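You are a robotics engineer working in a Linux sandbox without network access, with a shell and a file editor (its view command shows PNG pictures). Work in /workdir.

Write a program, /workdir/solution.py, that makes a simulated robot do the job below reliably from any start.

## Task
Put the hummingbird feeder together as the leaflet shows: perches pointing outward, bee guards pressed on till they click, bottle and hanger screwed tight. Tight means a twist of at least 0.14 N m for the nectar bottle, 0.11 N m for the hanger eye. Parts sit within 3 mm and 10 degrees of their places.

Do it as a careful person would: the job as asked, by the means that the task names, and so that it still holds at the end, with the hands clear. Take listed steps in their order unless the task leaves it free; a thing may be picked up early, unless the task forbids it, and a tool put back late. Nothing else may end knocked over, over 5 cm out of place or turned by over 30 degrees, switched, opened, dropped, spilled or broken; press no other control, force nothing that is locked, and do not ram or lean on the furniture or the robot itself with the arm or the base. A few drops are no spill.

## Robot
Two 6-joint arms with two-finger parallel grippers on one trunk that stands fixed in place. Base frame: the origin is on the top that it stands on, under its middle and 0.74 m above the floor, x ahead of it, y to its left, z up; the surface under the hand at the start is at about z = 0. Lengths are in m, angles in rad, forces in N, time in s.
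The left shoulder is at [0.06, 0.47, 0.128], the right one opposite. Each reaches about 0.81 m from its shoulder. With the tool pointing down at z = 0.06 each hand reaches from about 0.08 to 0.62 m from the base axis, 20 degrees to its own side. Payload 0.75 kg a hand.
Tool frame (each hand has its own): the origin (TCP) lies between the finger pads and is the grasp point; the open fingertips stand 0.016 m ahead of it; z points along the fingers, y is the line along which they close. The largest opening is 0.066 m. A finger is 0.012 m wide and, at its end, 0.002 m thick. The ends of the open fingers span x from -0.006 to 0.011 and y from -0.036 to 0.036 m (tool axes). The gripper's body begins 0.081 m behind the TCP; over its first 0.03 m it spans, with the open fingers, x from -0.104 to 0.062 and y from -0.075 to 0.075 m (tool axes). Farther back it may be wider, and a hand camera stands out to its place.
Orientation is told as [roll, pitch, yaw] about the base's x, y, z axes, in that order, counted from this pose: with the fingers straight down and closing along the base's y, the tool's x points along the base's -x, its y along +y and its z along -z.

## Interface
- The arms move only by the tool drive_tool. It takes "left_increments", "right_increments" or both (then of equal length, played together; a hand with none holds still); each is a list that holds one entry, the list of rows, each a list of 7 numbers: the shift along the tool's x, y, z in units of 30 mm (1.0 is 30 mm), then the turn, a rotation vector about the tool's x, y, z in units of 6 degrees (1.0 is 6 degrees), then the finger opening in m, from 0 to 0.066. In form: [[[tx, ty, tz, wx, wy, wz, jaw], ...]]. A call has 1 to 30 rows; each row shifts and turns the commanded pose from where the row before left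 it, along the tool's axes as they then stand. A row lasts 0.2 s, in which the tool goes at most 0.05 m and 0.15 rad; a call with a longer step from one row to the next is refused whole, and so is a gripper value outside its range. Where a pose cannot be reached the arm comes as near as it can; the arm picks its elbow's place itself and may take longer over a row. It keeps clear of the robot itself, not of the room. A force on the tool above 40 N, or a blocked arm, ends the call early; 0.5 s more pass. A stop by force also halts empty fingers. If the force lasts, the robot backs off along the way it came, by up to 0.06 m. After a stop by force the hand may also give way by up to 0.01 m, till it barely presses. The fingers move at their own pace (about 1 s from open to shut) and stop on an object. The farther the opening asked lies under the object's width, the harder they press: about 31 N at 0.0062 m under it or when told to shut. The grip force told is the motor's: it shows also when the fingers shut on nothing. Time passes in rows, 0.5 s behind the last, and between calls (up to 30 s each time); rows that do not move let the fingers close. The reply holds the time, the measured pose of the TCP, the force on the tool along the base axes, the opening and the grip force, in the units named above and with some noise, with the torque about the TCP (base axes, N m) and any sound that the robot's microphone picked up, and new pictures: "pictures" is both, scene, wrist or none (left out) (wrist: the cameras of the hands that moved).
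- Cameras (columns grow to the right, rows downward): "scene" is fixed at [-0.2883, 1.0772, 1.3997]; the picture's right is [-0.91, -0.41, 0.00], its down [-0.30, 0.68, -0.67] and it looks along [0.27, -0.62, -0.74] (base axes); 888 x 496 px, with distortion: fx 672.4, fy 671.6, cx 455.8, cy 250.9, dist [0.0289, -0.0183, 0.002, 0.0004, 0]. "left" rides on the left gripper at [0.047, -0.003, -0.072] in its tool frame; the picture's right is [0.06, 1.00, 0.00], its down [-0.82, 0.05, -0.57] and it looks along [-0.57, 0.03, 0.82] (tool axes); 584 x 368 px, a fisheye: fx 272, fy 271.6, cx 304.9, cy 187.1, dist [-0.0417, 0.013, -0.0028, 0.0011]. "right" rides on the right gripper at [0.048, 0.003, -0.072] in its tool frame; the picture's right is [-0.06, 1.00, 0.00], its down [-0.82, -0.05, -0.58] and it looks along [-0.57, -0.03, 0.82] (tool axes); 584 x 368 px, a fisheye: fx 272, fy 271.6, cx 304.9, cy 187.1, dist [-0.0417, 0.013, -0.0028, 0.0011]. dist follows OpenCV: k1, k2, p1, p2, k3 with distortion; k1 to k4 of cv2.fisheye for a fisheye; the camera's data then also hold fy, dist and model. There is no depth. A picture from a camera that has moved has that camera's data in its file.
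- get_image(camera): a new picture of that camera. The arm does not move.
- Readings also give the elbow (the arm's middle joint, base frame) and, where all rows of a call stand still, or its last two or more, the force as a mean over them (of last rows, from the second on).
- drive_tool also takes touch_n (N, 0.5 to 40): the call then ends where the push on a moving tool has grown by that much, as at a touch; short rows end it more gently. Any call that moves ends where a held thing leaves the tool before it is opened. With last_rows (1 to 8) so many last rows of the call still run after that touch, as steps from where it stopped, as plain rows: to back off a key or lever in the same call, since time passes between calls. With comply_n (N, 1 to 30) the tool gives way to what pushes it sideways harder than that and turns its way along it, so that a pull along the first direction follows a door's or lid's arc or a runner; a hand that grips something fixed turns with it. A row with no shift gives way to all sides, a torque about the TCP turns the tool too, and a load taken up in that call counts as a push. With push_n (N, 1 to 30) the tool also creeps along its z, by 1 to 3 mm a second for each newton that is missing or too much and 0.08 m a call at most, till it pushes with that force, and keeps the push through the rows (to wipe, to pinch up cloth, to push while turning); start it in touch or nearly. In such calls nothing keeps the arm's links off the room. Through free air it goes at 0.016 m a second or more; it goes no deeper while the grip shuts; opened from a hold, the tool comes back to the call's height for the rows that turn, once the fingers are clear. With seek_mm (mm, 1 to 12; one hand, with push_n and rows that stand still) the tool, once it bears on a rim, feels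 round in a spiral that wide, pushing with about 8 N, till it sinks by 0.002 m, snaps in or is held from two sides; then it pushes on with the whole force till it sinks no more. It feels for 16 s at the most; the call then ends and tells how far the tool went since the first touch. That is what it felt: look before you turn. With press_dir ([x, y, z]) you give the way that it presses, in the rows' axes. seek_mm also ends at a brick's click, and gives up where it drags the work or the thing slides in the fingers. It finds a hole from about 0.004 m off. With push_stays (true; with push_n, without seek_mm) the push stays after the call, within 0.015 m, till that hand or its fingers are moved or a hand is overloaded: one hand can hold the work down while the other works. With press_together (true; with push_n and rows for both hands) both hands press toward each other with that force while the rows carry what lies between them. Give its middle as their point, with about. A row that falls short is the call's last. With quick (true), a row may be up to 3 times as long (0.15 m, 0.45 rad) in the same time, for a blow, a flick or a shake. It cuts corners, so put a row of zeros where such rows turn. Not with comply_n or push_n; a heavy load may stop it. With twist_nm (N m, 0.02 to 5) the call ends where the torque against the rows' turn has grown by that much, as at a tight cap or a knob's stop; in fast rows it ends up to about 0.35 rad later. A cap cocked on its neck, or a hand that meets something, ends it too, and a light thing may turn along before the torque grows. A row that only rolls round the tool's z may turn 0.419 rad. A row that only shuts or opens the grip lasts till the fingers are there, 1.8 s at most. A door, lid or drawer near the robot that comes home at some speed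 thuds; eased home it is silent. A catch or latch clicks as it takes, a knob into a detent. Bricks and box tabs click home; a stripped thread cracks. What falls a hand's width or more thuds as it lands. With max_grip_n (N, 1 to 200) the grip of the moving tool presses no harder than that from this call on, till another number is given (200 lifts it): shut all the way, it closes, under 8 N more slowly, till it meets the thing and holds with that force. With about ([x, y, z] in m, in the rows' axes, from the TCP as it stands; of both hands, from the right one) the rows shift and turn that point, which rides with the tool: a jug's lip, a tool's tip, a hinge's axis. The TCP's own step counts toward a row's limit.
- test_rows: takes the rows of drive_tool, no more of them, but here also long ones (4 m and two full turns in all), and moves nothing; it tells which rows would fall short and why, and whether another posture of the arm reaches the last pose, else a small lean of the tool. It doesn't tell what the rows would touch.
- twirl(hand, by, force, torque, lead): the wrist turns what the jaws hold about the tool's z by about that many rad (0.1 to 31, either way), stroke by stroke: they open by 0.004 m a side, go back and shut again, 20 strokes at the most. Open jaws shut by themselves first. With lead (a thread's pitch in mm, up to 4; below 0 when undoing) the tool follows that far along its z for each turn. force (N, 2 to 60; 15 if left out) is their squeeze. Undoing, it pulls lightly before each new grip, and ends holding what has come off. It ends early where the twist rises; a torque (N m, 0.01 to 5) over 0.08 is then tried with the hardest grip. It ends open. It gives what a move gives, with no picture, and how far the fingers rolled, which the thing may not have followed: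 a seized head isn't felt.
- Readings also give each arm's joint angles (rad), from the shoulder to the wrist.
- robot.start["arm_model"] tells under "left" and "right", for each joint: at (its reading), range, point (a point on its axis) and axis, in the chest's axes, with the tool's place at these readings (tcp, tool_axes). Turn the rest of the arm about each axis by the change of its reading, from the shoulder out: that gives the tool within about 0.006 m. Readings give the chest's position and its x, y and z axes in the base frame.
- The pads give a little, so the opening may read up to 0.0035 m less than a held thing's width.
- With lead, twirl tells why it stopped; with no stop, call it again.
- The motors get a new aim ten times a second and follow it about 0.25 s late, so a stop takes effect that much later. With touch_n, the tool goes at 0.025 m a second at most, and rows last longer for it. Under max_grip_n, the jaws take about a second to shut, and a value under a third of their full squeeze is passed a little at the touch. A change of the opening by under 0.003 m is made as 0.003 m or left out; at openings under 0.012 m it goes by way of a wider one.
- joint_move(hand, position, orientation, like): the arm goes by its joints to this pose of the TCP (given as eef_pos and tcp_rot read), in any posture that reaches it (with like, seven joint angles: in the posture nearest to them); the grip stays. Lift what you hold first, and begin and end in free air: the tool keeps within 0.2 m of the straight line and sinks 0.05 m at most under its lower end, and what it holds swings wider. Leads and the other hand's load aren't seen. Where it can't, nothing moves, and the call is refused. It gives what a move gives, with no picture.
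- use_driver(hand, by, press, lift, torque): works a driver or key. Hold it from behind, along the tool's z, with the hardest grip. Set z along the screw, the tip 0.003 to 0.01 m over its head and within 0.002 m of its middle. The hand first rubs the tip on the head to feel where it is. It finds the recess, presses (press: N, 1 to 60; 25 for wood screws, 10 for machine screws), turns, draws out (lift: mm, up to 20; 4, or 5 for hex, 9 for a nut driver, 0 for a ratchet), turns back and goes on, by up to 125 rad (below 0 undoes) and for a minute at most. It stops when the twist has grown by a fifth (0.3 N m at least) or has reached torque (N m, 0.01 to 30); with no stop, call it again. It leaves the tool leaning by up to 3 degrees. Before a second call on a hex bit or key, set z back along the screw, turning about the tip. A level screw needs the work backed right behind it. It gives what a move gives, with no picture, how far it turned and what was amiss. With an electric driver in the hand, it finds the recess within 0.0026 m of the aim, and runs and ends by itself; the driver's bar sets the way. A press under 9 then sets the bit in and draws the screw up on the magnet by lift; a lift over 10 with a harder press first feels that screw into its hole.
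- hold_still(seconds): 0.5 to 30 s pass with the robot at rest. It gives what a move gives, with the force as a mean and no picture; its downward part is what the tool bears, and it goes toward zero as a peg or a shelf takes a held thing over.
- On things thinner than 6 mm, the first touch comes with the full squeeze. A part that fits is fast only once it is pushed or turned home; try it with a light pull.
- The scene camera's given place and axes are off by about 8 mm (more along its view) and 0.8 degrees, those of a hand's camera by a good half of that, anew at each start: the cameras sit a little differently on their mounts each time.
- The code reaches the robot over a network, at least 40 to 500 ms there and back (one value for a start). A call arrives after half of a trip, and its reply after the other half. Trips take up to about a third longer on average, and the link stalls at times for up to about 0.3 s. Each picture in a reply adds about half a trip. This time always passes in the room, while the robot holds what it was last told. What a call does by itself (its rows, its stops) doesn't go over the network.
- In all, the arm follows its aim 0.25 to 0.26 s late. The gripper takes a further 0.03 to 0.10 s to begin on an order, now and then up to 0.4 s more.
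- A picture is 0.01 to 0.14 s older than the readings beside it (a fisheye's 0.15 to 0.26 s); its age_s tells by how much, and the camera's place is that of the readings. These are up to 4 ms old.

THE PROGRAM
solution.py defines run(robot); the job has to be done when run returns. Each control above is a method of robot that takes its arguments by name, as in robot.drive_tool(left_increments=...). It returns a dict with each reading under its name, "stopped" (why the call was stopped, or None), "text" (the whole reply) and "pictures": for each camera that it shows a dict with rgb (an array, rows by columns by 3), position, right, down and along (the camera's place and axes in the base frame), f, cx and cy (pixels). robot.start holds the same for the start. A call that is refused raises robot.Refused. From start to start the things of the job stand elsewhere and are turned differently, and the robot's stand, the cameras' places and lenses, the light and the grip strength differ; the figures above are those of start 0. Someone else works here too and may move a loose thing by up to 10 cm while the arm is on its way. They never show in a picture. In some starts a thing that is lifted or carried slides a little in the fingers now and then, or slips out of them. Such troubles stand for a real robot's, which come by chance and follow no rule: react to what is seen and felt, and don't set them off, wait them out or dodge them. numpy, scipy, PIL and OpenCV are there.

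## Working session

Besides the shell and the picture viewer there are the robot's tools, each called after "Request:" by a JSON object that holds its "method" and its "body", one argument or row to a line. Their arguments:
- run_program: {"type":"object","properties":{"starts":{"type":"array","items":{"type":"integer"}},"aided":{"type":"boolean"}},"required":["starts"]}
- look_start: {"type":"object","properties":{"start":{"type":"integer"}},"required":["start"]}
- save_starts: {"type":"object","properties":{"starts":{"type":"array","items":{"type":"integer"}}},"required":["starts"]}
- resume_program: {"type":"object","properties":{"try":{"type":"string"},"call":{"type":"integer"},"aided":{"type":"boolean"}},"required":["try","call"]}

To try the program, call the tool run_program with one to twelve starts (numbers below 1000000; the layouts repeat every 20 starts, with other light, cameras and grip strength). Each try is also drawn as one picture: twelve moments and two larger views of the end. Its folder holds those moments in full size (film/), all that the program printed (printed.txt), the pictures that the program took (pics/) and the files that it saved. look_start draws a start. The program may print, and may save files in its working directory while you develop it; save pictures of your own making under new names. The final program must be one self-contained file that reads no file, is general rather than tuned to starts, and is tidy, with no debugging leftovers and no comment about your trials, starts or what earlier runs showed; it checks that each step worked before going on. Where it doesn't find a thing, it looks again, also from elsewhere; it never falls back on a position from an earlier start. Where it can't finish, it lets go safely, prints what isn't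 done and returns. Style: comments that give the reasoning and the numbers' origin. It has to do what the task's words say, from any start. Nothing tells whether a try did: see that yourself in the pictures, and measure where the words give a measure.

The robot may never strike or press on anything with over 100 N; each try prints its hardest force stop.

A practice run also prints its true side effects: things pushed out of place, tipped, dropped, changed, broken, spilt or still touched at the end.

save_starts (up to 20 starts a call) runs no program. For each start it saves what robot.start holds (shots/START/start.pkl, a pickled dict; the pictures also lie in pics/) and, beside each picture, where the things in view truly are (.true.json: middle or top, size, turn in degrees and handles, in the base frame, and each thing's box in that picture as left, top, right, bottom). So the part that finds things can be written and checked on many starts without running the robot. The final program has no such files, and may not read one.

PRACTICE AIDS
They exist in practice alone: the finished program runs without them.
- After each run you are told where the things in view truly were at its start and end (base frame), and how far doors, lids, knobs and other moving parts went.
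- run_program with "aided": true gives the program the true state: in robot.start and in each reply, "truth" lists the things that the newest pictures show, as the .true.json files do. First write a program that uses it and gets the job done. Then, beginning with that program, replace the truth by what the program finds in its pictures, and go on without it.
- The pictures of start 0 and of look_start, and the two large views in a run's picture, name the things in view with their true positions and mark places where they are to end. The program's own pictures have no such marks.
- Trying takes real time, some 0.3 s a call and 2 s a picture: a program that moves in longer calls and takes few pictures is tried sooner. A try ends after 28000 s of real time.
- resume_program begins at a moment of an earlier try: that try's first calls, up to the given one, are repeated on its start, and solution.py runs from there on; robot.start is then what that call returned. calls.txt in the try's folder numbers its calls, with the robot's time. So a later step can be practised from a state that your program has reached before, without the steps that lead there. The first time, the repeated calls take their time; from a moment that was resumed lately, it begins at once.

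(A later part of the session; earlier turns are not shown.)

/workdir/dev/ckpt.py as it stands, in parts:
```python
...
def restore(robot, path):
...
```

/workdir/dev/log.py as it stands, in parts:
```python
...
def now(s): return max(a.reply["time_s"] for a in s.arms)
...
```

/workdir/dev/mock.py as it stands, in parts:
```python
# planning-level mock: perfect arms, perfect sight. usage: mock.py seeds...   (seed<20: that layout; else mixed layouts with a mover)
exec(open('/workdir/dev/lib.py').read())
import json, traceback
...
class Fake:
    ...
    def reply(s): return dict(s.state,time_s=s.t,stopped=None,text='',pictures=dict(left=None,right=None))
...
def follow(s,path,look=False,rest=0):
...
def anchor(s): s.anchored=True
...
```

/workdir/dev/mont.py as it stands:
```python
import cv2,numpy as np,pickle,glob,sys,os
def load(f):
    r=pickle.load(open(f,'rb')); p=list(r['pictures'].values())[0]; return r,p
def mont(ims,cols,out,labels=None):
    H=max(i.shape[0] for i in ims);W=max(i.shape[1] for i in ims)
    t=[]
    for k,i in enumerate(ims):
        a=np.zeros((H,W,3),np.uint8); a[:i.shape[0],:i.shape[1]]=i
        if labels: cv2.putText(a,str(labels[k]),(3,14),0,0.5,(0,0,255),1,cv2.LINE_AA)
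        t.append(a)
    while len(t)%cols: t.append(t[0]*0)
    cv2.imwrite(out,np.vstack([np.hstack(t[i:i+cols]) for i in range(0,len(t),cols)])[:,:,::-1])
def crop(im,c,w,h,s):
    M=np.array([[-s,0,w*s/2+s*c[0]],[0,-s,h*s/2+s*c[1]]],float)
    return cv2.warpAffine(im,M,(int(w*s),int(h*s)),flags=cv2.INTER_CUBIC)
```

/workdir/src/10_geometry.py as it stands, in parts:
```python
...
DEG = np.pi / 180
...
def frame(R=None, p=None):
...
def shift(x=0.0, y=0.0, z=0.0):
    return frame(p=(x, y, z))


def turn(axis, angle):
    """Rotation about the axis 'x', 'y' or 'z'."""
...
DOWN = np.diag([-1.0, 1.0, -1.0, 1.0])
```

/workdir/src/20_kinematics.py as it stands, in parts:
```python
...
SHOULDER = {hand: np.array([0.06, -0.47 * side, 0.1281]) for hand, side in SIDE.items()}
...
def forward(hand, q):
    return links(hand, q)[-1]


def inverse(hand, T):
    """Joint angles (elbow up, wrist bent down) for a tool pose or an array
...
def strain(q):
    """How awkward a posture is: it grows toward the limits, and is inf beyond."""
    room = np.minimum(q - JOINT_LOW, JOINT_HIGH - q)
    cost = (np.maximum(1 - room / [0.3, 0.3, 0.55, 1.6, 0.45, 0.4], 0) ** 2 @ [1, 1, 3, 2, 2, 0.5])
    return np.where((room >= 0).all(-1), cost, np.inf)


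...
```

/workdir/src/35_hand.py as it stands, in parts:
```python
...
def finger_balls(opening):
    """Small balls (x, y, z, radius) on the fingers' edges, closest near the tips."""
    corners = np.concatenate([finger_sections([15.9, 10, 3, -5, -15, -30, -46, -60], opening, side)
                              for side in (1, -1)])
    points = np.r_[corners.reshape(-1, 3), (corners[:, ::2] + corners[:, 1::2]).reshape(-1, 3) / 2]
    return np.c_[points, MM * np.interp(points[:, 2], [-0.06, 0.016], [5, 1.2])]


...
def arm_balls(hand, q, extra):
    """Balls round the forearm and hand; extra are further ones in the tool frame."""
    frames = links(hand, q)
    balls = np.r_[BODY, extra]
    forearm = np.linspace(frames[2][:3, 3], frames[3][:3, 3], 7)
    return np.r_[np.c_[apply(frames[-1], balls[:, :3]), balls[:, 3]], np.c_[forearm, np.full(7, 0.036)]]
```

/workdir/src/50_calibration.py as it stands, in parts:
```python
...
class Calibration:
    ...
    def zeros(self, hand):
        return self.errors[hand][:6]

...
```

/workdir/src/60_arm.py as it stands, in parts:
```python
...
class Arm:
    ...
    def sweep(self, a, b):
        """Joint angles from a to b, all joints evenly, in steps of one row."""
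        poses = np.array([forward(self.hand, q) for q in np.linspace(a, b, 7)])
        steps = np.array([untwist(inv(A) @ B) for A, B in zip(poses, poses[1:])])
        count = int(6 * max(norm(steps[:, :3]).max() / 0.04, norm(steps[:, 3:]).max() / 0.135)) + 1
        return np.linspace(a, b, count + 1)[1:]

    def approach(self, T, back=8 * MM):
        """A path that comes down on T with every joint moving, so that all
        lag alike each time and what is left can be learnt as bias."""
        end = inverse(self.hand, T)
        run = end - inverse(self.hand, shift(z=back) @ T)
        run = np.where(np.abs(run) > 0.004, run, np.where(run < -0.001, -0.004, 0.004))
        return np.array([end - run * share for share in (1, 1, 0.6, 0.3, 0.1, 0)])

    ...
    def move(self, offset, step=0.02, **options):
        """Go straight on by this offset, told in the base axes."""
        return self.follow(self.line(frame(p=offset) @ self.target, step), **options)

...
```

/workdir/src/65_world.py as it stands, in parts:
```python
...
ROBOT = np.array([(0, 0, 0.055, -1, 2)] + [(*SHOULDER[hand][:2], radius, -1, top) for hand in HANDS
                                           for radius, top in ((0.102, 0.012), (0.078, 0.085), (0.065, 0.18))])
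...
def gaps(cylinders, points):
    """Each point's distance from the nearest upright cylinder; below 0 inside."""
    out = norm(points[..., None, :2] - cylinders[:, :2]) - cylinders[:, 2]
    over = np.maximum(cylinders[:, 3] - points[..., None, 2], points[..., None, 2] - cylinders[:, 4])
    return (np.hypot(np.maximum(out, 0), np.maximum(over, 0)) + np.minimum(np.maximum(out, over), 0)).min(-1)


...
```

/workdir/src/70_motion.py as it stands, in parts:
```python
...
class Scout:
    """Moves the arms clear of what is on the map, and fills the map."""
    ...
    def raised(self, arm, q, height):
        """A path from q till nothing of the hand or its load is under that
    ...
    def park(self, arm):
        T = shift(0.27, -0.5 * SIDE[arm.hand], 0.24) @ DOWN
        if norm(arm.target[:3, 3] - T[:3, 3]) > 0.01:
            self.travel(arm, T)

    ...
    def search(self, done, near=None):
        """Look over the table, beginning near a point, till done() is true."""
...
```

```bash
cd /workdir && cat dev/log.py dev/ckpt.py dev/story.py dev/sm.py dev/build.sh dev/lib.py dev/sub.py; ls runs/021_start34 runs/021_start34/snaps | head -80
```

```text
import pickle, os, time
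np.set_printoptions(precision=3, suppress=True, linewidth=220)
LOG = open("log.txt", "a") if os.getcwd() != "/workdir" else None
CALLS = [0]
def log(*a, end="\n"):
    print(*a, end=end, file=LOG, flush=True)
def now(s): return max(a.reply["time_s"] for a in s.arms)
def extra_text(reply):
    keys = ("time_s", "left_", "right_", "chest", "left joints", "right joints")
    return " | ".join(l for l in reply["text"].split("\n") if not l.startswith(keys))[:400]
def count_call(arm, control):
    CALLS[0] += 1
    t = extra_text(arm.reply)
    if t and "picture" not in t[:12]: log("   text:", now_of(arm), t)
def snap(name, view, fits=()):
    pic = view.picture; M = np.array([[-2, 0, 584 * 2], [0, -2, 368 * 2]], float)
    im = cv2.warpAffine(pic.rgb.clip(0, 255).astype(np.uint8), M, (584 * 2, 368 * 2), flags=cv2.INTER_CUBIC)
    for f in fits:
        if hasattr(f, "line"):
            for p, g in zip(f.line["pixels"] @ M[:, :2].T + M[:, 2], f.good):
                cv2.circle(im, (int(p[0] * 16), int(p[1] * 16)), 11, (0, 255, 0) if g else (0, 80, 255), -1, cv2.LINE_AA, 4)
    SNAPS[0] += 1; LAST[:] = [view]
    os.makedirs("snaps", exist_ok=True)
    if view.picture.rgb is not None: cv2.imwrite(f"snaps/{SNAPS[0]:03d}_{name.replace(' ', '')}.jpg", im[..., ::-1], [1, 88])
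    return SNAPS[0]
SNAPS = [0]
def now_of(arm): return arm.reply["time_s"]
LAST = []
def tr(arm, name):
    return " ".join("(%.0f %.0f %.0f %.0f)" % (*np.array(t["centre"]) * 1e3, t["yaw"]) for t in arm.reply.get("truth", []) if name in t["name"])

def truth_of(arm, thing, pose):
    m = apply(pose, thing.kind.middle); T = [t for t in arm.reply.get("truth", []) if thing.kind.name in t["name"]]
    if not T: return ""
    t = min(T, key=lambda t: norm(np.array(t["centre"]) - m))
    return "TRUE d %s tilt %.0f/%.0f" % (((np.array(t["centre"]) - m) * 1e3).round(), t["tilt"], np.degrees(np.arccos(min(pose[2, 2], 1))))
TROUBLES = []

import traceback
def save(s, name, say=True):
    T = s.world.things
    state = dict(site=getattr(s, "site", None), errors=s.calibration.errors, seat=s.calibration.seat, places=s.calibration.places, views=s.calibration.views,
                 things=[(t.kind.name, t.parent.hand if isinstance(t.parent, Arm) else (T.index(t.parent) if t.parent in T else None), t.local, t.fast) for t in T], world=(s.world.bare, s.world.paper, s.world.leaflet),
                 arms=[dict(jaw=a.jaw, goal=a.goal, aim=a.aim, anchored=a.anchored, way=a.way, bias=a.bias, push=a.push) for a in s.arms], calls=CALLS[0],
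                 flags=dict(surveyed=s.surveyed, ready=s.ready, inspected=s.inspected, attempt=s.attempt + name.startswith("t"), height=s.height), lost=s.world.lost_at,
                 running={k.name: v for k, v in s.running.items()},
                 replies=[{k: v for k, v in a.reply.items() if k != "pictures"} for a in s.arms])
    if LAST:
        v = LAST[0]; state["view"] = dict(hand=v.hand, read=v.read, picture={k: x for k, x in v.picture.__dict__.items() if k != "masks"} | dict(rgb=v.picture.rgb.astype(np.float16)), opening=v.opening)
    pickle.dump(state, open(name + ".pkl", "wb"))
    log("SAVED", name, now(s))
    if say: print(name, "t=", max(a.reply["time_s"] for a in s.arms), end="; ")
def restore(robot, path):
    D = pickle.load(open(path, "rb"))
    s = Assembler.__new__(Assembler); s.robot = robot; s.site = D["site"]; s.attempt = 0; s.height = 0.075; s.last = np.array([.3, 0, 0])
    c = s.calibration = Calibration.__new__(Calibration); c.errors, c.seat, c.places, c.views = D["errors"], D["seat"], D["places"], D["views"]
    s.arms = [Arm(robot, h, c) for h in HANDS]
    for a, d in zip(s.arms, D["arms"]): a.__dict__.update(d)
    w = s.world = World(s.arms); w.bare, w.paper, w.leaflet = D["world"]
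    kinds = {k.name: k for k in KINDS}
    w.things = [Thing(kinds[t[0]], t[2]) for t in D["things"]]
    for t, (n, p, T, *fast) in zip(w.things, D["things"]):
        t.fast = fast[0] if fast else True
        if p in HANDS: t.parent = s.arms[HANDS.index(p)]; t.parent.held = t
        elif p is True: t.parent = w.all(BASIN)[0]
        elif p is not None and p is not False: t.parent = w.things[p]
    if "flags" not in D:
        for t in w.things: t.fast = t.parent is not None
    s.__dict__.update(D.get("flags", dict(surveyed=True, ready=True, inspected=False))); w.lost_at = D.get("lost")
    s.running = {k: D.get("running", {}).get(k.name, []) for k in THREADS}
    w.basin = (w.all(BASIN) or [None])[0]
    CALLS[0] = D["calls"]
    return s
def offline(path):
    D = pickle.load(open(path, "rb"))
    class R: pass
    r = R(); r.start = {}
    if "replies" in D:
        for h, rep in zip(HANDS, D["replies"]): r.start.update({k: v for k, v in rep.items() if k.startswith(h)})
    else:
        for h, a in zip(HANDS, D["arms"]): r.start.update({h + "_joint angles": np.insert(a["goal"] - D["errors"][h][:6], 2, 0), h + "_opening": a["jaw"], h + "_grip_force": 0})
    s = restore(r, path)
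    if "view" in D:
        v = s.view = View.__new__(View); d = D["view"]; v.hand, v.read, v.calibration, v.opening, v.fingers = d["hand"], d["read"], s.calibration, d["opening"], fingers_mesh(d["opening"])
        v.picture = Picture.__new__(Picture); v.picture.__dict__.update(d["picture"], masks={}); v.picture.rgb = v.picture.rgb.astype(np.float32)
    return s
import re,sys,glob
for d in sorted(glob.glob('/workdir/runs/%s*'%sys.argv[1])):
    out=[]
    for l in open(d+'/log.txt'):
        w=l.split()
        if l.startswith('STEP'): out.append(w[1].replace('add_','').replace('tighten_','T').replace('press_','P').replace('set_up_','')[:2])
        elif l.startswith('TROUBLE'): out.append('[!%s]'%l[8:].strip()[-60:])
        elif 'BLOCKED' in l: out.append('x')
        elif 'SLID' in l: out.append('~')
        elif l.startswith('gone'): out.append('(gone %s)'%w[1])
        elif 'heard' in l and 'snap' not in l: out.append('{%s}'%l.split('heard:')[1].strip()[:20])
        elif l.startswith('  reached') and float(w[1])>0: out.append(w[1])
        elif l.startswith('SAVED'): t=w[-1]
    print(d.split('start')[-1],' '.join(out),t)
import sys,glob,cv2,numpy as np
exec(open('/workdir/dev/mont.py').read())
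# sm.py run scale cols crop(x0,y0,x1,y1|-) numbers...
run,sc,cols,cr=sys.argv[1],float(sys.argv[2]),int(sys.argv[3]),sys.argv[4]
ims=[];lab=[]
for n in sys.argv[5:]:
    r=run
    if ':' in n: r,n=n.split(':')
    f=glob.glob(f'/workdir/runs/{r}/snaps/{int(n):03d}_*')[0]; im=cv2.imread(f)[...,::-1]
    if cr!='-': x0,y0,x1,y1=map(int,cr.split(',')); im=im[y0:y1,x0:x1]
    ims.append(cv2.resize(im,None,fx=sc,fy=sc,interpolation=cv2.INTER_AREA if sc<1 else cv2.INTER_CUBIC)); lab.append(r[-6:]+' '+f.split('/')[-1][:-4])
mont(ims,cols,'/workdir/pics/a.png',lab)
#!/bin/bash
# build.sh [extra files]: concatenates the modules (and dev extras) into solution.py
cd /workdir; cat src/[0-9]*.py "$@" > solution.py; python3 -m py_compile solution.py && wc -l solution.py
import glob,pickle,sys,os,time
for _f in sorted(glob.glob('/workdir/src/[1-9]*.py')): exec(compile(open(_f).read(),_f,'exec'))
exec(open('/workdir/dev/log.py').read()); exec(open('/workdir/dev/mont.py').read())
np.set_printoptions(precision=2,suppress=True,linewidth=200)
def draw(pic,items,c=None,w=584,h=368,sc=2):
    c=(292,184) if c is None else c
    M=np.array([[-sc,0,w*sc/2+sc*c[0]],[0,-sc,h*sc/2+sc*c[1]]],float)
    im=cv2.warpAffine(pic.rgb.clip(0,255).astype(np.uint8),M,(int(w*sc),int(h*sc)),flags=cv2.INTER_CUBIC)
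    for uv,col in items:
        for p in uv@M[:,:2].T+M[:,2]: cv2.circle(im,(int(p[0]*16),int(p[1]*16)),11,col,-1,cv2.LINE_AA,4)
    return im
def drawfit(pic,f,w=200,h=160,sc=2):
    uv=f.line['pixels']; return draw(pic,[(uv[f.good],(0,255,0)),(uv[~f.good],(0,80,255))],(uv.max(0)+uv.min(0))/2,w,h,sc)
exec(open('/workdir/dev/ckpt.py').read())
def sub(f,*pairs):
    import glob
    p=f if f.startswith('/') else glob.glob('/workdir/src/'+f+'*')[0]; s=open(p).read()
    for a,b in zip(pairs[::2],pairs[1::2]):
        if isinstance(a,tuple):
            i=s.index(a[0]); j=s.index(a[1],i) if a[1] else len(s); s=s[:i]+b+s[j:]
        else:
            assert a in s,(f,a); s=s.replace(a,b)
    open(p,'w').write(s)
runs/021_start34:
calls.txt
film
film.png
log.txt
pics
printed.txt
s052_start.pkl
s085_set_up_basin.pkl
s109_add_flower.pkl
s128_add_flower.pkl
s149_add_flower.pkl
s181_add_flower.pkl
s206_add_guard.pkl
s232_add_guard.pkl
s254_add_guard.pkl
s276_add_guard.pkl
s296_add_perch.pkl
s314_add_perch.pkl
s335_add_perch.pkl
s371_add_perch.pkl
s399_add_bottle.pkl
s457_tighten_bottle.pkl
s483_add_moat.pkl
s547_add_eye.pkl
snaps
solution.py
t129.pkl
t556.pkl
t564.pkl
t572.pkl
t580.pkl
t588.pkl

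runs/021_start34/snaps:
001_hover.jpg
002_grip.jpg
003_held.jpg
004_held.jpg
005_left.jpg
006_hover.jpg
007_grip.jpg
008_held.jpg
009_held.jpg
010_see.jpg
011_held.jpg
012_see.jpg
013_held.jpg
014_see.jpg
015_see.jpg
016_seated.jpg
017_hover.jpg
018_grip.jpg
019_held.jpg
020_held.jpg
021_see.jpg
022_held.jpg
023_see.jpg
024_held.jpg
025_see.jpg
026_see.jpg
027_seated.jpg
028_hover.jpg
029_review.jpg
030_hover.jpg
031_grip.jpg
032_held.jpg
033_held.jpg
034_see.jpg
035_held.jpg
036_see.jpg
037_see.jpg
038_seated.jpg
039_hover.jpg
040_grip.jpg
041_held.jpg
042_held.jpg
043_see.jpg
044_held.jpg
045_see.jpg
```

```bash
cd /workdir && grep -n "STEP add_eye" -A70 runs/021_start34/log.txt | cut -c1-220 | head -120
```

```text
346:STEP add_eye 1272.4
347-hover hanger eye right cost 6.6 q [ 0.76  0.76  1.11 -0.63  1.58 -1.07] True 155
348-  at grip share 0.95 off [0.181 1.018 0.059] lag [1.009 1.192 0.884] z 3.0 156
349-  grip 0.0323 32.7
350-  held share 0.93 0.22 n 108  d [1.  0.1 0.2] [-0.1  0.3  0.9] TRUE d [-6. -1. -3.] tilt 100/100 157
351-  held share 0.88 0.22 n 102  d [-0.  0. -0.] [ 0.  0. -0.] TRUE d [-6. -3. -3.] tilt 0/1 158
352-  put [1.356 0.077 3.217]
353-  left at True [1.3   1.232 2.407] 159
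354-hover hanger eye right cost 0.4 q [ 0.48  0.56  1.29  0.    1.29 -0.07] True 160
355-  at grip share 0.87 off [ 1.582  0.075 -0.645] lag [0.719 0.493 0.568] z 2.5 161
356-  at grip share 0.91 off [-0.455 -0.291 -0.721] lag [-0.029  0.049 -0.366] z 2.9 162
357-  grip 0.0196 31.1
358-  held share 0.81 0.74 n 78  d [ 0.7  0.1 -0.9] [ 0.2 -1.1 -0.1] TRUE d [-5. -3. -2.] tilt 0/1 163
359-  held share 0.81 0.67 n 77  d [ 0.  0. -0.] [ 0.  0. -0.] TRUE d [-3. -3.  0.] tilt 1/1 164
360-  see ant moat share 0.99 0.95 n 91 tries 5 z 162.0 tilt [ 2. -2.] d [-4.6  3.9 -1. ] 165
361-  line up [-4.393 -5.58  19.245]
362-  held share 0.81 0.62 n 77  d [ 0.  0. -0.] [ 0.  0. -0.] TRUE d [-3. -2. -0.] tilt 1/0 166
363-  see ant moat share 0.95 0.93 n 82 tries 1 z 162.0 tilt [ 4. -4.] d [ 0.1 -0.2 -0.1] 167
364-  line up [-1.516  0.174  4.947]
365-  held share 0.80 0.62 n 76  d [ 0.  0. -0.] [0. 0. 0.] TRUE d [-4. -3.  0.] tilt 0/1 168
366-  see ant moat share 0.95 0.92 n 82 tries 1 z 161.9 tilt [ 4. -3.] d [-0.   0.5 -0.1] 169
367-  line up [-1.345  0.028  2.72 ]
368-  held share 0.79 0.63 n 75  d [ 0.  0. -0.] [ 0.  0. -0.] TRUE d [-3. -3. -0.] tilt 0/1 170
369-  see ant moat share 0.95 0.93 n 81 tries 1 z 162.1 tilt [ 3. -4.] d [ 0.  -0.4  0.2] 171
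370-  line up [-0.674 -0.409  2.889]
371-  down [-0.074 -0.808 -1.773] [2.3, 10.7, 7.8]
372-    roll -2.15 z 209.9 tq 0.12 fz 10 w 19.6 (209 -14 214 17) (209 -14 23 112)
373-    roll -1.52 z 209.6 tq 0.13 fz 8 w 19.6 (209 -14 214 -20) (209 -14 23 112)
374-    roll -0.89 z 210.0 tq 0.11 fz 10 w 19.6 (209 -15 213 -56) (209 -15 23 111)
375-    roll -0.26 z 210.0 tq 0.11 fz 12 w 19.6 (208 -15 213 -91) (208 -15 23 111)
376-    roll 0.37 z 210.0 tq 0.12 fz 8 w 19.6 (208 -16 213 -127) (208 -16 23 112)
377-    roll 1.00 z 208.8 tq 0.12 fz 6 w 19.6 (208 -16 213 -163) (208 -16 23 112)
378-    roll 1.63 z 208.8 tq 0.12 fz 6 w 19.6 (208 -16 213 161) (208 -16 23 112)
379-    roll 2.26 z 208.8 tq 0.12 fz 6 w 19.6 (208 -16 213 124) (208 -16 23 112)
380-    roll 2.80 z 209.4 tq 0.12 fz 8 w 19.6 (208 -16 213 93) (208 -16 23 112)
381-SAVED s547_add_eye 1425.9
382-STEP tighten_eye 1425.9
383-  see hanger eye share 0.83 0.70 n 90 tries 1 z 189.8 tilt [1. 4.] d [ 0.1 -0.2 -1.4] 172
384-  regrip 0.0165 32.9 [-0.795 -2.081 26.665]
385-TROUBLE the grip on the hanger eye failed 1449.2
386-SAVED t556 1449.2
387-review right True [209.361 -14.321   0.165] 173
388-STEP tighten_eye 1453.3
389-  see hanger eye share 0.56 0.44 n 44 tries 8 z 190.0 tilt [-2. -9.] d [-0.8  2.   0.1] 174
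390-  see hanger eye share 0.82 0.72 n 80 tries 1 z 190.0 tilt [-1.  4.] d [ 0.2  0.6 -0. ] 175
391-  regrip 0.0173 32.7 [-0.615 -1.44  24.62 ]
392-TROUBLE the grip on the hanger eye failed 1476.6
393-SAVED t564 1476.6
394-review right True [207.629 -14.092   0.078] 176
395-STEP tighten_eye 1480.2
396-  see hanger eye share 0.78 0.61 n 58 tries 1 z 189.4 tilt [ 1. -6.] d [-1.1 -0.8 -0.4] 177
397-  see hanger eye share 0.81 0.62 n 94 tries 1 z 190.0 tilt [ 3. -4.] d [ 0.  -0.8  0.5] 178
398-  regrip 0.0178 32.8 [-1.155 -2.03  23.245]
399-TROUBLE the grip on the hanger eye failed 1497.2
400-SAVED t572 1497.2
401-review right True [205.388 -13.841  -0.998] 179
402-STEP tighten_eye 1499.9
403-  see hanger eye share 0.87 0.67 n 75 tries 1 z 189.6 tilt [-0. -5.] d [0.6 0.4 0.7] 180
404-  see hanger eye share 0.84 0.56 n 98 tries 1 z 190.4 tilt [ 3. -1.] d [-0.2 -0.8  0.8] 181
405-  regrip 0.0178 32.6 [-1.402 -1.138 23.221]
406-TROUBLE the grip on the hanger eye failed 1517.6
407-SAVED t580 1517.6
408-review right True [204.503 -13.397   0.928] 182
409-STEP tighten_eye 1519.7
410-  see hanger eye share 0.82 0.68 n 58 tries 1 z 190.0 tilt [ 1. -5.] d [-0.6  0.  -2.2] 183
411-  see hanger eye share 0.86 0.69 n 101 tries 1 z 190.6 tilt [-0.  1.] d [0.2 0.1 0.6] 184
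412-  regrip 0.0183 32.8 [-1.093 -1.954 21.474]
413-TROUBLE the grip on the hanger eye failed 1537.1
414-SAVED t588 1537.1
```

```bash
cd /workdir && python3 - <<'E'
import pickle,glob,numpy as np
np.set_printoptions(precision=1,suppress=True,linewidth=200)
for run in ('34','37','30'):
  print(run)
  for f in sorted(glob.glob(f'runs/021_start{run}/[st]*.pkl'),key=lambda f:int(f.split('/')[-1][1:4]))[-12:]:
    D=pickle.load(open(f,'rb'))
    print(f.split('/')[-1].ljust(26),*[a['bias']*1e3 for a in D['arms']], D['arms'][1]['anchored'], D['arms'][1]['push'])
E
sed -n 545,566p runs/021_start34/calls.txt | cut -c1-200
```

```text
34
s314_add_perch.pkl         [ 4.8 -8.5 12.6  4.1 -6.4  2.2] [-3.1 -2.3 -5.5  3.  11.2 -2.8] True 0
s335_add_perch.pkl         [  5.5 -12.2  19.    3.8  -8.5   1.3] [-3.1 -2.3 -5.5  3.  11.2 -2.8] True 0
s371_add_perch.pkl         [  5.5 -12.2  19.    3.8  -8.5   1.3] [-2.1 -2.7 -7.5  3.  13.2 -4.6] True 0
s399_add_bottle.pkl        [  5.5 -12.2  19.    3.8  -8.5   1.3] [ -0.3   1.6 -15.2  -0.8  16.2   5.8] True 0
s457_tighten_bottle.pkl    [  5.5 -12.2  19.    3.8  -8.5   1.3] [ -2.1   1.1 -28.    1.   26.5  -4.3] True 0
s483_add_moat.pkl          [  5.2 -18.   21.9   2.9  -7.3   2.2] [ -2.1   1.1 -28.    1.   26.5  -4.3] True 0
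s547_add_eye.pkl           [  5.2 -18.   21.9   2.9  -7.3   2.2] [ -3.3   9.9 -30.    1.4  30.   -5.9] True 0
t556.pkl                   [  5.2 -18.   21.9   2.9  -7.3   2.2] [ -3.5   8.6 -30.    3.8  30.   -6.2] True 0
t564.pkl                   [  5.2 -18.   21.9   2.9  -7.3   2.2] [ -5.3  11.5 -30.    2.3  30.   -4.7] True 0
t572.pkl                   [  5.2 -18.   21.9   2.9  -7.3   2.2] [ -4.3  16.1 -30.    1.4  30.   -6.9] True 0
t580.pkl                   [  5.2 -18.   21.9   2.9  -7.3   2.2] [ -5.6  16.4 -30.    2.6  30.   -5.9] True 0
t588.pkl                   [  5.2 -18.   21.9   2.9  -7.3   2.2] [ -6.4  19.  -30.    5.3  30.   -8. ] True 0
37
s372_add_perch.pkl         [-2.9 -0.3  0.9  8.4  0.5 -4.7] [  1.1 -12.9  15.7   7.7  -9.5  -0.7] True 0
s404_add_perch.pkl         [-2.4 -0.8  9.6  7.6 -7.  -2.8] [  1.1 -12.9  15.7   7.7  -9.5  -0.7] True 0
s426_add_perch.pkl         [-1.4  3.9  7.9  6.6 -7.3 -1. ] [  1.1 -12.9  15.7   7.7  -9.5  -0.7] True 0
s449_add_perch.pkl         [-1.4  3.9  7.9  6.6 -7.3 -1. ] [  0.5 -12.7  20.1   8.5  -9.8  -3.9] True 0
t466.pkl                   [-1.4  3.9  7.9  6.6 -7.3 -1. ] [12.4 -8.7  6.3 10.3 -1.2  8.2] True 0
t479.pkl                   [-1.4  3.9  7.9  6.6 -7.3 -1. ] [12.9 -7.6  3.8 10.6 -2.2  8.9] True 0
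t486.pkl                   [-1.4  3.9  7.9  6.6 -7.3 -1. ] [12.9 -7.6  3.8 10.6 -2.2  8.9] True 0
s519_add_bottle.pkl        [-1.4  3.9  7.9  6.6 -7.3 -1. ] [  0.2 -14.7  27.9   5.5  -9.2  -9.5] True 0
s577_tighten_bottle.pkl    [-1.4  3.9  7.9  6.6 -7.3 -1. ] [  1.7 -16.   23.5   6.8  -8.7   4.7] True 0
t858.pkl                   [-1.4  3.9  7.9  6.6 -7.3 -1. ] [ 20.9 -21.   30.  -15.3 -30.    1.4] True 0
t890.pkl                   [-1.4  3.9  7.9  6.6 -7.3 -1. ] [ 14.7  -8.4  30.   -9.6 -30.   26.3] True 0
t910.pkl                   [-1.4  3.9  7.9  6.6 -7.3 -1. ] [ 14.3  -6.   30.  -10.4 -30.   20.8] True 0
30
s361_add_perch.pkl         [-1.8 -0.4  4.   1.  -6.7 -6. ] [ 3.4  6.1 -6.9 -3.9 -2.8  5.8] True 0
s381_add_perch.pkl         [-1.   0.7  1.8  2.4 -6.8 -7.3] [ 3.4  6.1 -6.9 -3.9 -2.8  5.8] True 0
t388.pkl                   [-1.   0.7  1.8  2.4 -6.8 -7.3] [ 3.4  6.1 -6.9 -3.9 -2.8  5.8] True 0
t396.pkl                   [-1.   0.7  1.8  2.4 -6.8 -7.3] [ 3.4  6.1 -6.9 -3.9 -2.8  5.8] True 0
s470_add_bottle.pkl        [-1.   0.7  1.8  2.4 -6.8 -7.3] [ 2.5 -3.7  7.1 -7.2 -7.2 -2.6] True 0
t471.pkl                   [-1.   0.7  1.8  2.4 -6.8 -7.3] [ 2.5 -3.7  7.1 -7.2 -7.2 -2.6] True 0
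s510_add_bottle.pkl        [ 0.1  1.9 -4.6 -1.4  4.2 -8.1] [ 2.5 -3.7  7.1 -7.2 -7.2 -2.6] True 0
s571_tighten_bottle.pkl    [ 0.1  1.9 -4.6 -1.4  4.2 -8.1] [-0.4  0.8  4.1 -2.7 -4.6  0.2] True 0
s598_add_moat.pkl          [ 0.1  1.9 -4.6 -1.4  4.2 -8.1] [ -0.3  -7.9  17.5  -7.3 -11.9  -3.2] True 0
s671_add_eye.pkl           [ 0.1  1.9 -4.6 -1.4  4.2 -8.1] [ -1.5  -3.1  11.6  -8.  -12.    0.4] True 0
s856_tighten_eye.pkl       [ 0.1  1.9 -4.6 -1.4  4.2 -8.1] [  0.7  16.4   3.9  -2.8 -30.   -4.6] True 0
s859_inspect.pkl           [ 0.1  1.9 -4.6 -1.4  4.2 -8.1] [  0.7  16.4   3.9  -2.8 -30.   -4.6] True 0
545 1422.1 s drive_tool
546 1423.6 s drive_tool
547 1425.9 s drive_tool
548 1427.0 s drive_tool
549 1429.3 s drive_tool
550 1436.0 s drive_tool
551 1437.3 s drive_tool
552 1440.0 s drive_tool
553 1442.5 s drive_tool
554 1445.0 s drive_tool
555 1446.7 s drive_tool
556 1449.2 s drive_tool
557 1453.3 s drive_tool
558 1461.7 s drive_tool
559 1465.2 s drive_tool
560 1467.9 s drive_tool
561 1470.4 s drive_tool
562 1472.8 s drive_tool
563 1474.5 s drive_tool
564 1476.6 s drive_tool
565 1480.2 s drive_tool
566 1482.9 s drive_tool
```

```bash
cd /workdir && ls dev && cat > dev/x1.py <<'E'

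def run(robot):
    s = restore(robot, "/workdir/runs/021_start34/t588.pkl")
    arm = s.arms[1]
    arm.move([0, 0, 0.05])
    T = arm.target
    def show(tag):
        arm.follow(arm.approach(T), rest=3)
        print(tag, "bias", (arm.bias * 1e3).round(1), "miss", ((arm.q - arm.goal) * 1e3).round(1), "mm", ((arm.pose - T)[:3, 3] * 1e3).round(1))
    show("as is")
    arm.bias[:] = 0
    show("no bias")
    t0 = now(s)
    arm.anchor()
    print("anchor took", now(s) - t0, arm.reply["text"][:1500])
    show("anchored")
    show("anchored")
    # does the command drift with rolling or travelling?
    for k in range(3):
        for _ in range(2):
            q0 = arm.goal.copy()
            q1 = q0.copy(); q1[5] = 2.8
            q2 = q0.copy(); q2[5] = -2.8
            arm.follow(np.r_[arm.sweep(q0, q1), arm.sweep(q1, q2), arm.sweep(q2, q0)])
        show("rolled")
    for k in range(3):
        for _ in range(2):
            q0 = arm.goal.copy()
            q1 = inverse("right", shift(0.3, -0.5, 0.26) @ turn("z", 1.0) @ turn("y", 0.4) @ DOWN)
            q2 = inverse("right", shift(0.4, -0.3, 0.26) @ turn("z", -1.0) @ turn("y", -0.4) @ DOWN)
            arm.follow(np.r_[arm.sweep(q0, q1), arm.sweep(q1, q2), arm.sweep(q2, q0)])
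        show("travelled")
    # where the robot says the command is: test_rows
    print(robot.test_rows(right_increments=[[[0, 0, 0, 0, 0, 0, 0.066]]])["text"])
E
dev/build.sh dev/log.py dev/ckpt.py dev/x1.py
```

```text
ba.py
build.sh
bundle.py
check.py
ckpt.py
dbg.py
e1.py
e2.py
e3.py
e4.py
geo_basin.py
kin.py
lib.py
lineup.py
log.py
mm.sh
mock.py
mont.py
parts0.py
sm.py
story.py
sub.py
t1.py
t10.py
t11.py
t12.py
t13.py
t14.py
t15.py
t16.py
t17.py
t18.py
t19.py
t2.py
t20.py
t21.py
t22.py
t3.py
t4.py
t5.py
t6.py
t7.py
t8.py
t9.py
vis0.py
why.py
x0.py
x1.py
2279 solution.py
```

Request:
{"method": "resume_program", "body": {
  "try": "021_start34",
  "call": 588,
  "aided": true
}}

```text
start 34: the program ran to its end; ended at 1751 s after 43 calls; force stops 0; side effects: none; picture: runs/022_start34/film.png
truly, at the start (base frame, m): feeder basin middle [0.205, -0.068, 0.023], turned -166.0 degrees; feeder flower middle [0.281, 0.192, 0.005], turned -49.0 degrees; feeder perch middle [0.346, 0.299, 0.007], turned -144.0 degrees; feeder flower middle [0.358, 0.19, 0.005], turned -36.0 degrees; feeder perch middle [0.427, 0.281, 0.007], turned 21.0 degrees; feeder flower middle [0.246, 0.332, 0.005], turned 137.0 degrees; feeder perch middle [0.466, 0.012, 0.007], turned 45.0 degrees; feeder flower middle [0.124, 0.078, 0.005], turned 121.0 degrees; feeder perch middle [0.529, 0.299, 0.007], turned 56.0 degrees; ant moat middle [0.408, 0.092, 0.012], turned -105.0 degrees; bee guard middle [0.42, -0.226, 0.008], turned -84.0 degrees; bee guard middle [0.462, -0.124, 0.008], turned -70.0 degrees; bee guard middle [0.334, -0.243, 0.008], turned -111.0 degrees; bee guard middle [0.35, -0.031, 0.008], turned 94.0 degrees; nectar bottle middle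 [0.143, -0.254, 0.028], turned -78.0 degrees; hanger eye middle [0.492, -0.237, 0.007], turned -161.0 degrees
truly, at the end (base frame, m): feeder basin middle [0.197, -0.015, 0.023], turned 112.0 degrees; feeder flower middle [0.239, 0.002, 0.033], turned -52.0 degrees; feeder perch middle [0.163, 0.07, 0.011], turned 112.0 degrees; feeder flower middle [0.154, -0.033, 0.033], turned -48.0 degrees; feeder perch middle [0.112, -0.05, 0.011], turned -158.0 degrees; feeder flower middle [0.179, 0.027, 0.033], turned 102.0 degrees; feeder perch middle [0.231, -0.101, 0.011], turned -68.0 degrees; feeder flower middle [0.214, -0.059, 0.033], turned 122.0 degrees; feeder perch middle [0.282, 0.019, 0.011], turned 22.0 degrees; ant moat middle [0.196, -0.015, 0.174], turned -130.0 degrees; bee guard middle [0.214, -0.058, 0.041], turned -76.0 degrees; bee guard middle [0.24, 0.001, 0.041], turned -57.0 degrees; bee guard middle [0.154, -0.032, 0.041], turned -91.0 degrees; bee guard middle [0.18, 0.027, 0.041], turned 89.0 degrees; nectar bottle middle [0.197, -0.015, 0.114], turned -21.0 degrees; hanger eye middle [0.197, -0.015, 0.213], turned 93.0 degrees
as is bias [ -6.4  19.  -30.    5.3  30.   -8. ] miss [ -1.9 -17.6  69.3   7.1 -33.2  -0.4] mm [ -1.   -2.  -10.9]
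no bias bias [0. 0. 0. 0. 0. 0.] miss [  5.1 -34.6  95.3   0.1 -61.2   5.6] mm [ -2.8  -0.7 -10.2]
anchor took 1.0 time_s: 1544.3
left_eef_pos: [0.2704, 0.498, 0.2382]
left_tcp_rot: [0.04, 0.004, -0.007]
left_wrist_force: [-3.5, -0.6, -4.5]
left_wrist_torque: [-0.02, -0.02, 0.04]
left_opening: 0.0657
left_grip_force: 0.1
left_joint angles: [-0.094, -0.487, 0.0, 2.002, -0.04, 1.627, -0.105]
left_elbow: [-0.027, 0.462, 0.421]
right_eef_pos: [0.201, -0.0164, 0.2716]
right_tcp_rot: [-0.023, 0.028, 1.602]
right_wrist_force: [-4.9, -13.3, -8.9]
right_wrist_torque: [0.05, -0.11, -0.1]
right_opening: 0.066
right_grip_force: 0.0
right_joint angles: [1.283, 0.52, 0.0, 0.667, -0.033, 1.976, -0.333]
right_elbow: [0.1171, -0.2769, 0.3592]
chest position: [-0.0001, 0.0001, 0.1282]
chest axes: [[1.0, 0.0, 0.0], [0.0, 1.0, 0.0], [0.0, 0.0, 1.0]]
anchored bias [0. 0. 0. 0. 0. 0.] miss [  1.1   9.4 -11.7  -3.9   8.8   1.6] mm [ 0.4  0.5 -1.3]
anchored bias [0. 0. 0. 0. 0. 0.] miss [  0.1  12.4 -16.7   0.1   9.8   1.6] mm [ 0.3  1.2 -1.4]
rolled bias [0. 0. 0. 0. 0. 0.] miss [ 0.1  5.4 -7.7 -1.9  1.8  1.6] mm [ 0.6  0.9 -0.5]
rolled bias [0. 0. 0. 0. 0. 0.] miss [ 1.1  7.4 -9.7 -1.9  2.8  1.6] mm [ 0.2  1.3 -0.9]
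rolled bias [0. 0. 0. 0. 0. 0.] miss [  0.1  10.4 -12.7   2.1   8.8  -1.4] mm [-0.2  0.9 -1.5]
travelled bias [0. 0. 0. 0. 0. 0.] miss [  0.1  10.4 -18.7   5.1   9.8  -0.4] mm [-0.6  1.3  0.2]
travelled bias [0. 0. 0. 0. 0. 0.] miss [  0.1   7.4 -16.7   7.1   9.8  -1.4] mm [-1.1  0.9  1. ]
travelled bias [0. 0. 0. 0. 0. 0.] miss [ -1.9   9.4 -21.7  10.1  16.8  -0.4] mm [-0.9  0.1  1.5]
every row is in reach
```

```bash
cd /workdir; grep -n "STOP\|TROUBLE\|^hover perch\|STEP add_perch" runs/021_start32/log.txt runs/021_start33/log.txt | cut -c1-520; ls runs/021_start32/*.pkl runs/021_start33/*.pkl | tail -50 | xargs -n1 basename | tr '\n' ' '
```

```text
runs/021_start32/log.txt:26:hover perch left cost 0.3 q [1.37 0.28 1.76 0.   1.1  0.04] True 1
runs/021_start32/log.txt:260:TROUBLE the bee guard does not go on 931.6
runs/021_start32/log.txt:269:TROUBLE the bee guard is no longer there 954.8
runs/021_start32/log.txt:295:STEP add_perch 1014.3
runs/021_start32/log.txt:297:STOP left None left hand out of reach, approached as far as the arm can: row 16 (row 16: the arm would meet the robot's body; short by 0.003 m and 0.0 rad)
runs/021_start32/log.txt:298:TROUBLE the left arm stopped: out of reach 1022.5
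runs/021_start32/log.txt:301:STEP add_perch 1028.4
runs/021_start32/log.txt:303:STOP left None left hand out of reach, approached as far as the arm can: row 16 (row 16: the arm would meet the robot's body; short by 0.014 m and 0.0 rad)
runs/021_start32/log.txt:304:TROUBLE the left arm stopped: out of reach 1032.7
runs/021_start32/log.txt:307:STEP add_perch 1038.6
runs/021_start32/log.txt:309:STOP left None left hand out of reach, approached as far as the arm can: row 22 (row 22: the arm would meet the robot's body; short by 0.005 m and 0.0 rad)
runs/021_start32/log.txt:310:TROUBLE the left arm stopped: out of reach 1044.4
runs/021_start32/log.txt:313:STEP add_perch 1049.9
runs/021_start32/log.txt:315:STOP left None left hand out of reach, approached as far as the arm can: row 16 (row 16: the arm would meet the robot's body; short by 0.008 m and 0.0 rad)
runs/021_start32/log.txt:316:TROUBLE the left arm stopped: out of reach 1054.2
runs/021_start33/log.txt:210:STEP add_perch 792.7
runs/021_start33/log.txt:212:STOP left stopped in row 15 (left hand): the arm was blocked (arm near the robot's body); the commanded pose is now the measured one stops so far: 1 | stopped in row 15 (left hand): the arm was blocked (arm near the robot's body); the commanded pose is now the measured one
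runs/021_start33/log.txt:213:TROUBLE the left arm stopped: stopped in row 15 (left hand): the arm was blocked (arm near the robot's body); the commanded pose is now the measured one 796.3
runs/021_start33/log.txt:218:STEP add_perch 801.7
runs/021_start33/log.txt:220:STOP left None left hand out of reach, approached as far as the arm can: row 13 (row 13: the arm would meet the robot's body; short by 0.021 m and 0.017 rad) | stops so far: 1
runs/021_start33/log.txt:221:TROUBLE the left arm stopped: out of reach 805.4
runs/021_start33/log.txt:226:STEP add_perch 810.6
runs/021_start33/log.txt:228:STOP left None left hand out of reach, approached as far as the arm can: row 13 (row 13: the arm would meet the robot's body; short by 0.024 m and 0.052 rad) | stops so far: 1
runs/021_start33/log.txt:229:TROUBLE the left arm stopped: out of reach 814.3
runs/021_start33/log.txt:234:STEP add_perch 820.6
runs/021_start33/log.txt:236:STOP left None left hand out of reach, approached as far as the arm can: row 18 (row 18: the arm would meet the robot's body; short by 0.016 m and 0.07 rad) | stops so far: 1
runs/021_start33/log.txt:237:TROUBLE the left arm stopped: out of reach 825.2
runs/021_start33/log.txt:242:STEP add_perch 830.5
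runs/021_start33/log.txt:244:STOP left None left hand out of reach, approached as far as the arm can: row 14 (row 14: the arm would meet the robot's body; short by 0.021 m and 0.035 rad) | stops so far: 1
runs/021_start33/log.txt:245:TROUBLE the left arm stopped: out of reach 834.2
runs/021_start33/log.txt:250:STEP add_perch 839.4
runs/021_start33/log.txt:252:STOP left None left hand out of reach, approached as far as the arm can: row 13 (row 13: the arm would meet the robot's body; short by 0.021 m and 0.052 rad) | stops so far: 1
runs/021_start33/log.txt:253:TROUBLE the left arm stopped: out of reach 843.1
s042_start.pkl s086_set_up_basin.pkl s103_add_flower.pkl s123_add_flower.pkl s147_add_flower.pkl s182_add_flower.pkl s205_add_guard.pkl s236_add_guard.pkl s266_add_guard.pkl s383_add_guard.pkl t346.pkl t355.pkl t385.pkl t388.pkl t391.pkl t394.pkl s047_start.pkl s108_set_up_basin.pkl s128_add_flower.pkl s144_add_flower.pkl s160_add_flower.pkl s178_add_flower.pkl s201_add_guard.pkl s222_add_guard.pkl s245_add_guard.pkl s272_add_guard.pkl s284_press_guard.pkl t285.pkl t288.pkl t291.pkl t294.pkl t297.pkl t300.pkl 
```

```bash
cd /workdir && cat > dev/x1.py <<'E'

def run(robot):
    s = Scout(robot)
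    for a in s.arms: a.anchor()
    s.park(s.arms[1])
    arm = s.arms[0]
    s.park(arm)
    dice = np.random.default_rng(1)
    out = []
    def probe(T, jaw):
        q = inverse(arm.hand, T)
        up = s.raised(arm, q, 0.2)[-1]
        if not np.isfinite(strain(up)): return
        path = list(np.linspace(arm.goal, up, 5)[1:]) + [q]
        arm.jaw = jaw
        rows = arm.rows(arm.aim, [forward(arm.hand, p) for p in path])
        try: text = robot.test_rows(left_increments=[rows])["text"]
        except robot.Refused as e: text = "REFUSED " + str(e)
        out.append((T, q, jaw, text))
    for centre, rr, n in ((SHOULDER["left"][:2], (0.10, 0.26), 700), (np.zeros(2), (0.08, 0.26), 500)):
        k = 0
        while k < n:
            r, b = dice.uniform(*rr), dice.uniform(-1.7, 1.0) if centre.any() else dice.uniform(-0.3, 1.6)
            p = np.r_[centre + r * np.array([np.cos(b), np.sin(b)]), dice.choice([0.02, 0.065, 0.11, 0.2])]
            T = frame(p=p) @ turn("z", dice.uniform(-np.pi, np.pi)) @ turn("y", dice.uniform(-50, 50) * DEG) @ DOWN
            q = inverse("left", T)
            if not np.isfinite(strain(q)): continue
            balls = arm_balls("left", q, finger_balls(0.05))
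            gap = (gaps(ROBOT, balls[:, :3]) - balls[:, 3]).min()
            if -0.015 < gap < 0.05:
                probe(T, 0.05); k += 1
    pickle.dump(out, open("probe.pkl", "wb"))
    print(len(out), collections.Counter(o[3][:12] for o in out))
E
dev/build.sh dev/log.py dev/ckpt.py dev/x1.py
```

```text
2278 solution.py
```

Request:
{"method": "run_program", "body": {
  "starts": [33],
  "aided": true
}}

```text
start 33: the program ran to its end; ended at 188 s after 1204 calls; force stops 0; side effects: none; picture: runs/023_start33/film.png
truly, at the start (base frame, m): feeder basin middle [0.42, -0.033, 0.023], turned 66.0 degrees; feeder flower middle [0.433, 0.195, 0.005], turned 120.0 degrees; feeder perch middle [0.208, 0.439, 0.007], turned -68.0 degrees; feeder flower middle [0.065, 0.061, 0.005], turned -22.0 degrees; feeder perch middle [0.393, 0.363, 0.007], turned 82.0 degrees; feeder flower middle [0.137, 0.095, 0.005], turned 75.0 degrees; feeder perch middle [0.44, 0.121, 0.007], turned 0.0 degrees; feeder flower middle [0.091, 0.299, 0.005], turned 54.0 degrees; feeder perch middle [0.309, 0.396, 0.007], turned -135.0 degrees; ant moat middle [0.329, -0.227, 0.012], turned -145.0 degrees; bee guard middle [0.212, -0.046, 0.008], turned 68.0 degrees; bee guard middle [0.266, 0.069, 0.008], turned 0.0 degrees; bee guard middle [0.202, -0.278, 0.008], turned -134.0 degrees; bee guard middle [0.393, -0.23, 0.008], turned -143.0 degrees; nectar bottle middle [0.439, -0.415, 0.028], turned -65.0 degrees; hanger eye middle [0.083, -0.139, 0.007], turned 38.0 degrees
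truly, at the end (base frame, m): feeder basin middle [0.42, -0.033, 0.023], turned 66.0 degrees; feeder flower middle [0.433, 0.195, 0.005], turned 120.0 degrees; feeder perch middle [0.208, 0.439, 0.007], turned -68.0 degrees; feeder flower middle [0.065, 0.061, 0.005], turned -22.0 degrees; feeder perch middle [0.393, 0.363, 0.007], turned 82.0 degrees; feeder flower middle [0.137, 0.095, 0.005], turned 75.0 degrees; feeder perch middle [0.44, 0.121, 0.007], turned 0.0 degrees; feeder flower middle [0.091, 0.299, 0.005], turned 54.0 degrees; feeder perch middle [0.309, 0.396, 0.007], turned -135.0 degrees; ant moat middle [0.329, -0.227, 0.012], turned -145.0 degrees; bee guard middle [0.212, -0.046, 0.008], turned 68.0 degrees; bee guard middle [0.266, 0.069, 0.008], turned 0.0 degrees; bee guard middle [0.202, -0.278, 0.008], turned -134.0 degrees; bee guard middle [0.393, -0.23, 0.008], turned -143.0 degrees; nectar bottle middle [0.439, -0.415, 0.028], turned -65.0 degrees; hanger eye middle [0.083, -0.139, 0.007], turned 38.0 degrees
1200 Counter({'every row is': 1043, 'left hand wo': 157})
```

```bash
cd /workdir && cat > dev/t23.py <<'E'
exec(open('/workdir/dev/lib.py').read())
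import re
out=pickle.load(open('runs/023_start33/probe.pkl','rb'))
print(collections.Counter(re.sub(r'[\d.]+','#',o[3])[:230] for o in out).most_common(8))
rows=[]
for T,q,jaw,text in out:
    bad=not text.startswith('every')
    row=int(re.search(r'row (\d+)',text).group(1)) if bad else 0
    b=arm_balls('left',q,finger_balls(.05))
    g0=gaps(ROBOT[:1],b[:,:3])-b[:,3]; g1=gaps(ROBOT[1:4],b[:,:3])-b[:,3]
    rows.append((bad,row,g0.min()*1e3,g0.argmin(),g1.min()*1e3,g1.argmin(),T[2,3]))
R=np.array(rows,float)
for name,c,o in (('mast',2,4),('foot',4,2)):
    print(name)
    m=R[:,c]<R[:,o]
    for lo in range(-15,50,5):
        k=m&(R[:,c]>=lo)&(R[:,c]<lo+5)
        print(lo,k.sum(),'bad last',(k&(R[:,1]==5)).sum(),'bad earlier',(k&(R[:,0]==1)&(R[:,1]<5)).sum(), collections.Counter(R[k&(R[:,1]==5),c+1].astype(int)).most_common(6))
E
python3 dev/t23.py
```

```text
[('every row is in reach', 1043), ("left hand would fall short: row # (row #: the arm would meet the robot's body; short by # m and # rad; no clear posture reaches the last pose from here)", 82), ("left hand would fall short: row # (row #: the arm would meet the robot's body; short by # m and # rad; no clear posture reaches the last pose from here; it does with the tool turned by [-#, #, #] rad about the base axes)", 24), ("left hand would fall short: row # (row #: the arm would meet the robot's body; short by # m and # rad; no clear posture reaches the last pose from here; it does with the tool turned by [#, #, #] rad about the base axes)", 16), ("left hand would fall short: row # (row #: the arm would meet the robot's body; short by # m and # rad; no clear posture reaches the last pose from here; it does with the tool turned by [#, #, -#] rad about the base axes)", 9), ("left hand would fall short: row # (row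 #: the arm would meet the robot's body; short by # m and # rad; no clear posture reaches the last pose from here; it does with the tool turned by [-#, #, -#] rad about the base axes)", 8), ("left hand would fall short: row # (row #: the arm would meet the robot's body; short by # m and # rad; no clear posture reaches the last pose from here; it does with the tool turned by [-#, -#, #] rad about the base axes)", 7), ("left hand would fall short: row # (row #: the arm would meet the robot's body; short by # m and # rad; another posture of the arm reaches the last pose)", 6)]
mast
-15 32 bad last 2 bad earlier 0 [(np.int64(6), 1), (np.int64(19), 1)]
-10 41 bad last 0 bad earlier 0 []
-5 36 bad last 0 bad earlier 0 []
0 37 bad last 0 bad earlier 0 []
5 41 bad last 0 bad earlier 0 []
10 46 bad last 0 bad earlier 0 []
15 42 bad last 0 bad earlier 0 []
20 38 bad last 0 bad earlier 0 []
25 46 bad last 0 bad earlier 0 []
30 34 bad last 0 bad earlier 0 []
35 44 bad last 0 bad earlier 0 []
40 33 bad last 0 bad earlier 0 []
45 34 bad last 0 bad earlier 0 []
foot
-15 37 bad last 17 bad earlier 0 [(np.int64(0), 3), (np.int64(18), 3), (np.int64(13), 3), (np.int64(6), 1), (np.int64(24), 1), (np.int64(7), 1)]
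-10 33 bad last 17 bad earlier 0 [(np.int64(6), 5), (np.int64(57), 3), (np.int64(7), 2), (np.int64(104), 2), (np.int64(13), 2), (np.int64(36), 1)]
-5 41 bad last 20 bad earlier 0 [(np.int64(25), 3), (np.int64(24), 2), (np.int64(0), 2), (np.int64(6), 2), (np.int64(13), 2), (np.int64(88), 2)]
0 39 bad last 22 bad earlier 0 [(np.int64(13), 5), (np.int64(7), 5), (np.int64(6), 3), (np.int64(14), 2), (np.int64(0), 1), (np.int64(24), 1)]
5 52 bad last 23 bad earlier 0 [(np.int64(13), 6), (np.int64(0), 5), (np.int64(6), 3), (np.int64(19), 2), (np.int64(7), 2), (np.int64(74), 2)]
10 55 bad last 20 bad earlier 0 [(np.int64(13), 4), (np.int64(7), 2), (np.int64(59), 2), (np.int64(28), 2), (np.int64(18), 2), (np.int64(0), 2)]
15 45 bad last 9 bad earlier 0 [(np.int64(24), 2), (np.int64(7), 2), (np.int64(59), 1), (np.int64(29), 1), (np.int64(6), 1), (np.int64(13), 1)]
20 63 bad last 15 bad earlier 0 [(np.int64(6), 3), (np.int64(0), 2), (np.int64(7), 2), (np.int64(13), 2), (np.int64(63), 1), (np.int64(33), 1)]
25 56 bad last 3 bad earlier 0 [(np.int64(13), 1), (np.int64(45), 1), (np.int64(36), 1)]
30 66 bad last 7 bad earlier 0 [(np.int64(75), 1), (np.int64(45), 1), (np.int64(7), 1), (np.int64(56), 1), (np.int64(18), 1), (np.int64(25), 1)]
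35 65 bad last 1 bad earlier 0 [(np.int64(59), 1)]
40 84 bad last 1 bad earlier 0 [(np.int64(67), 1)]
45 60 bad last 0 bad earlier 0 []
```

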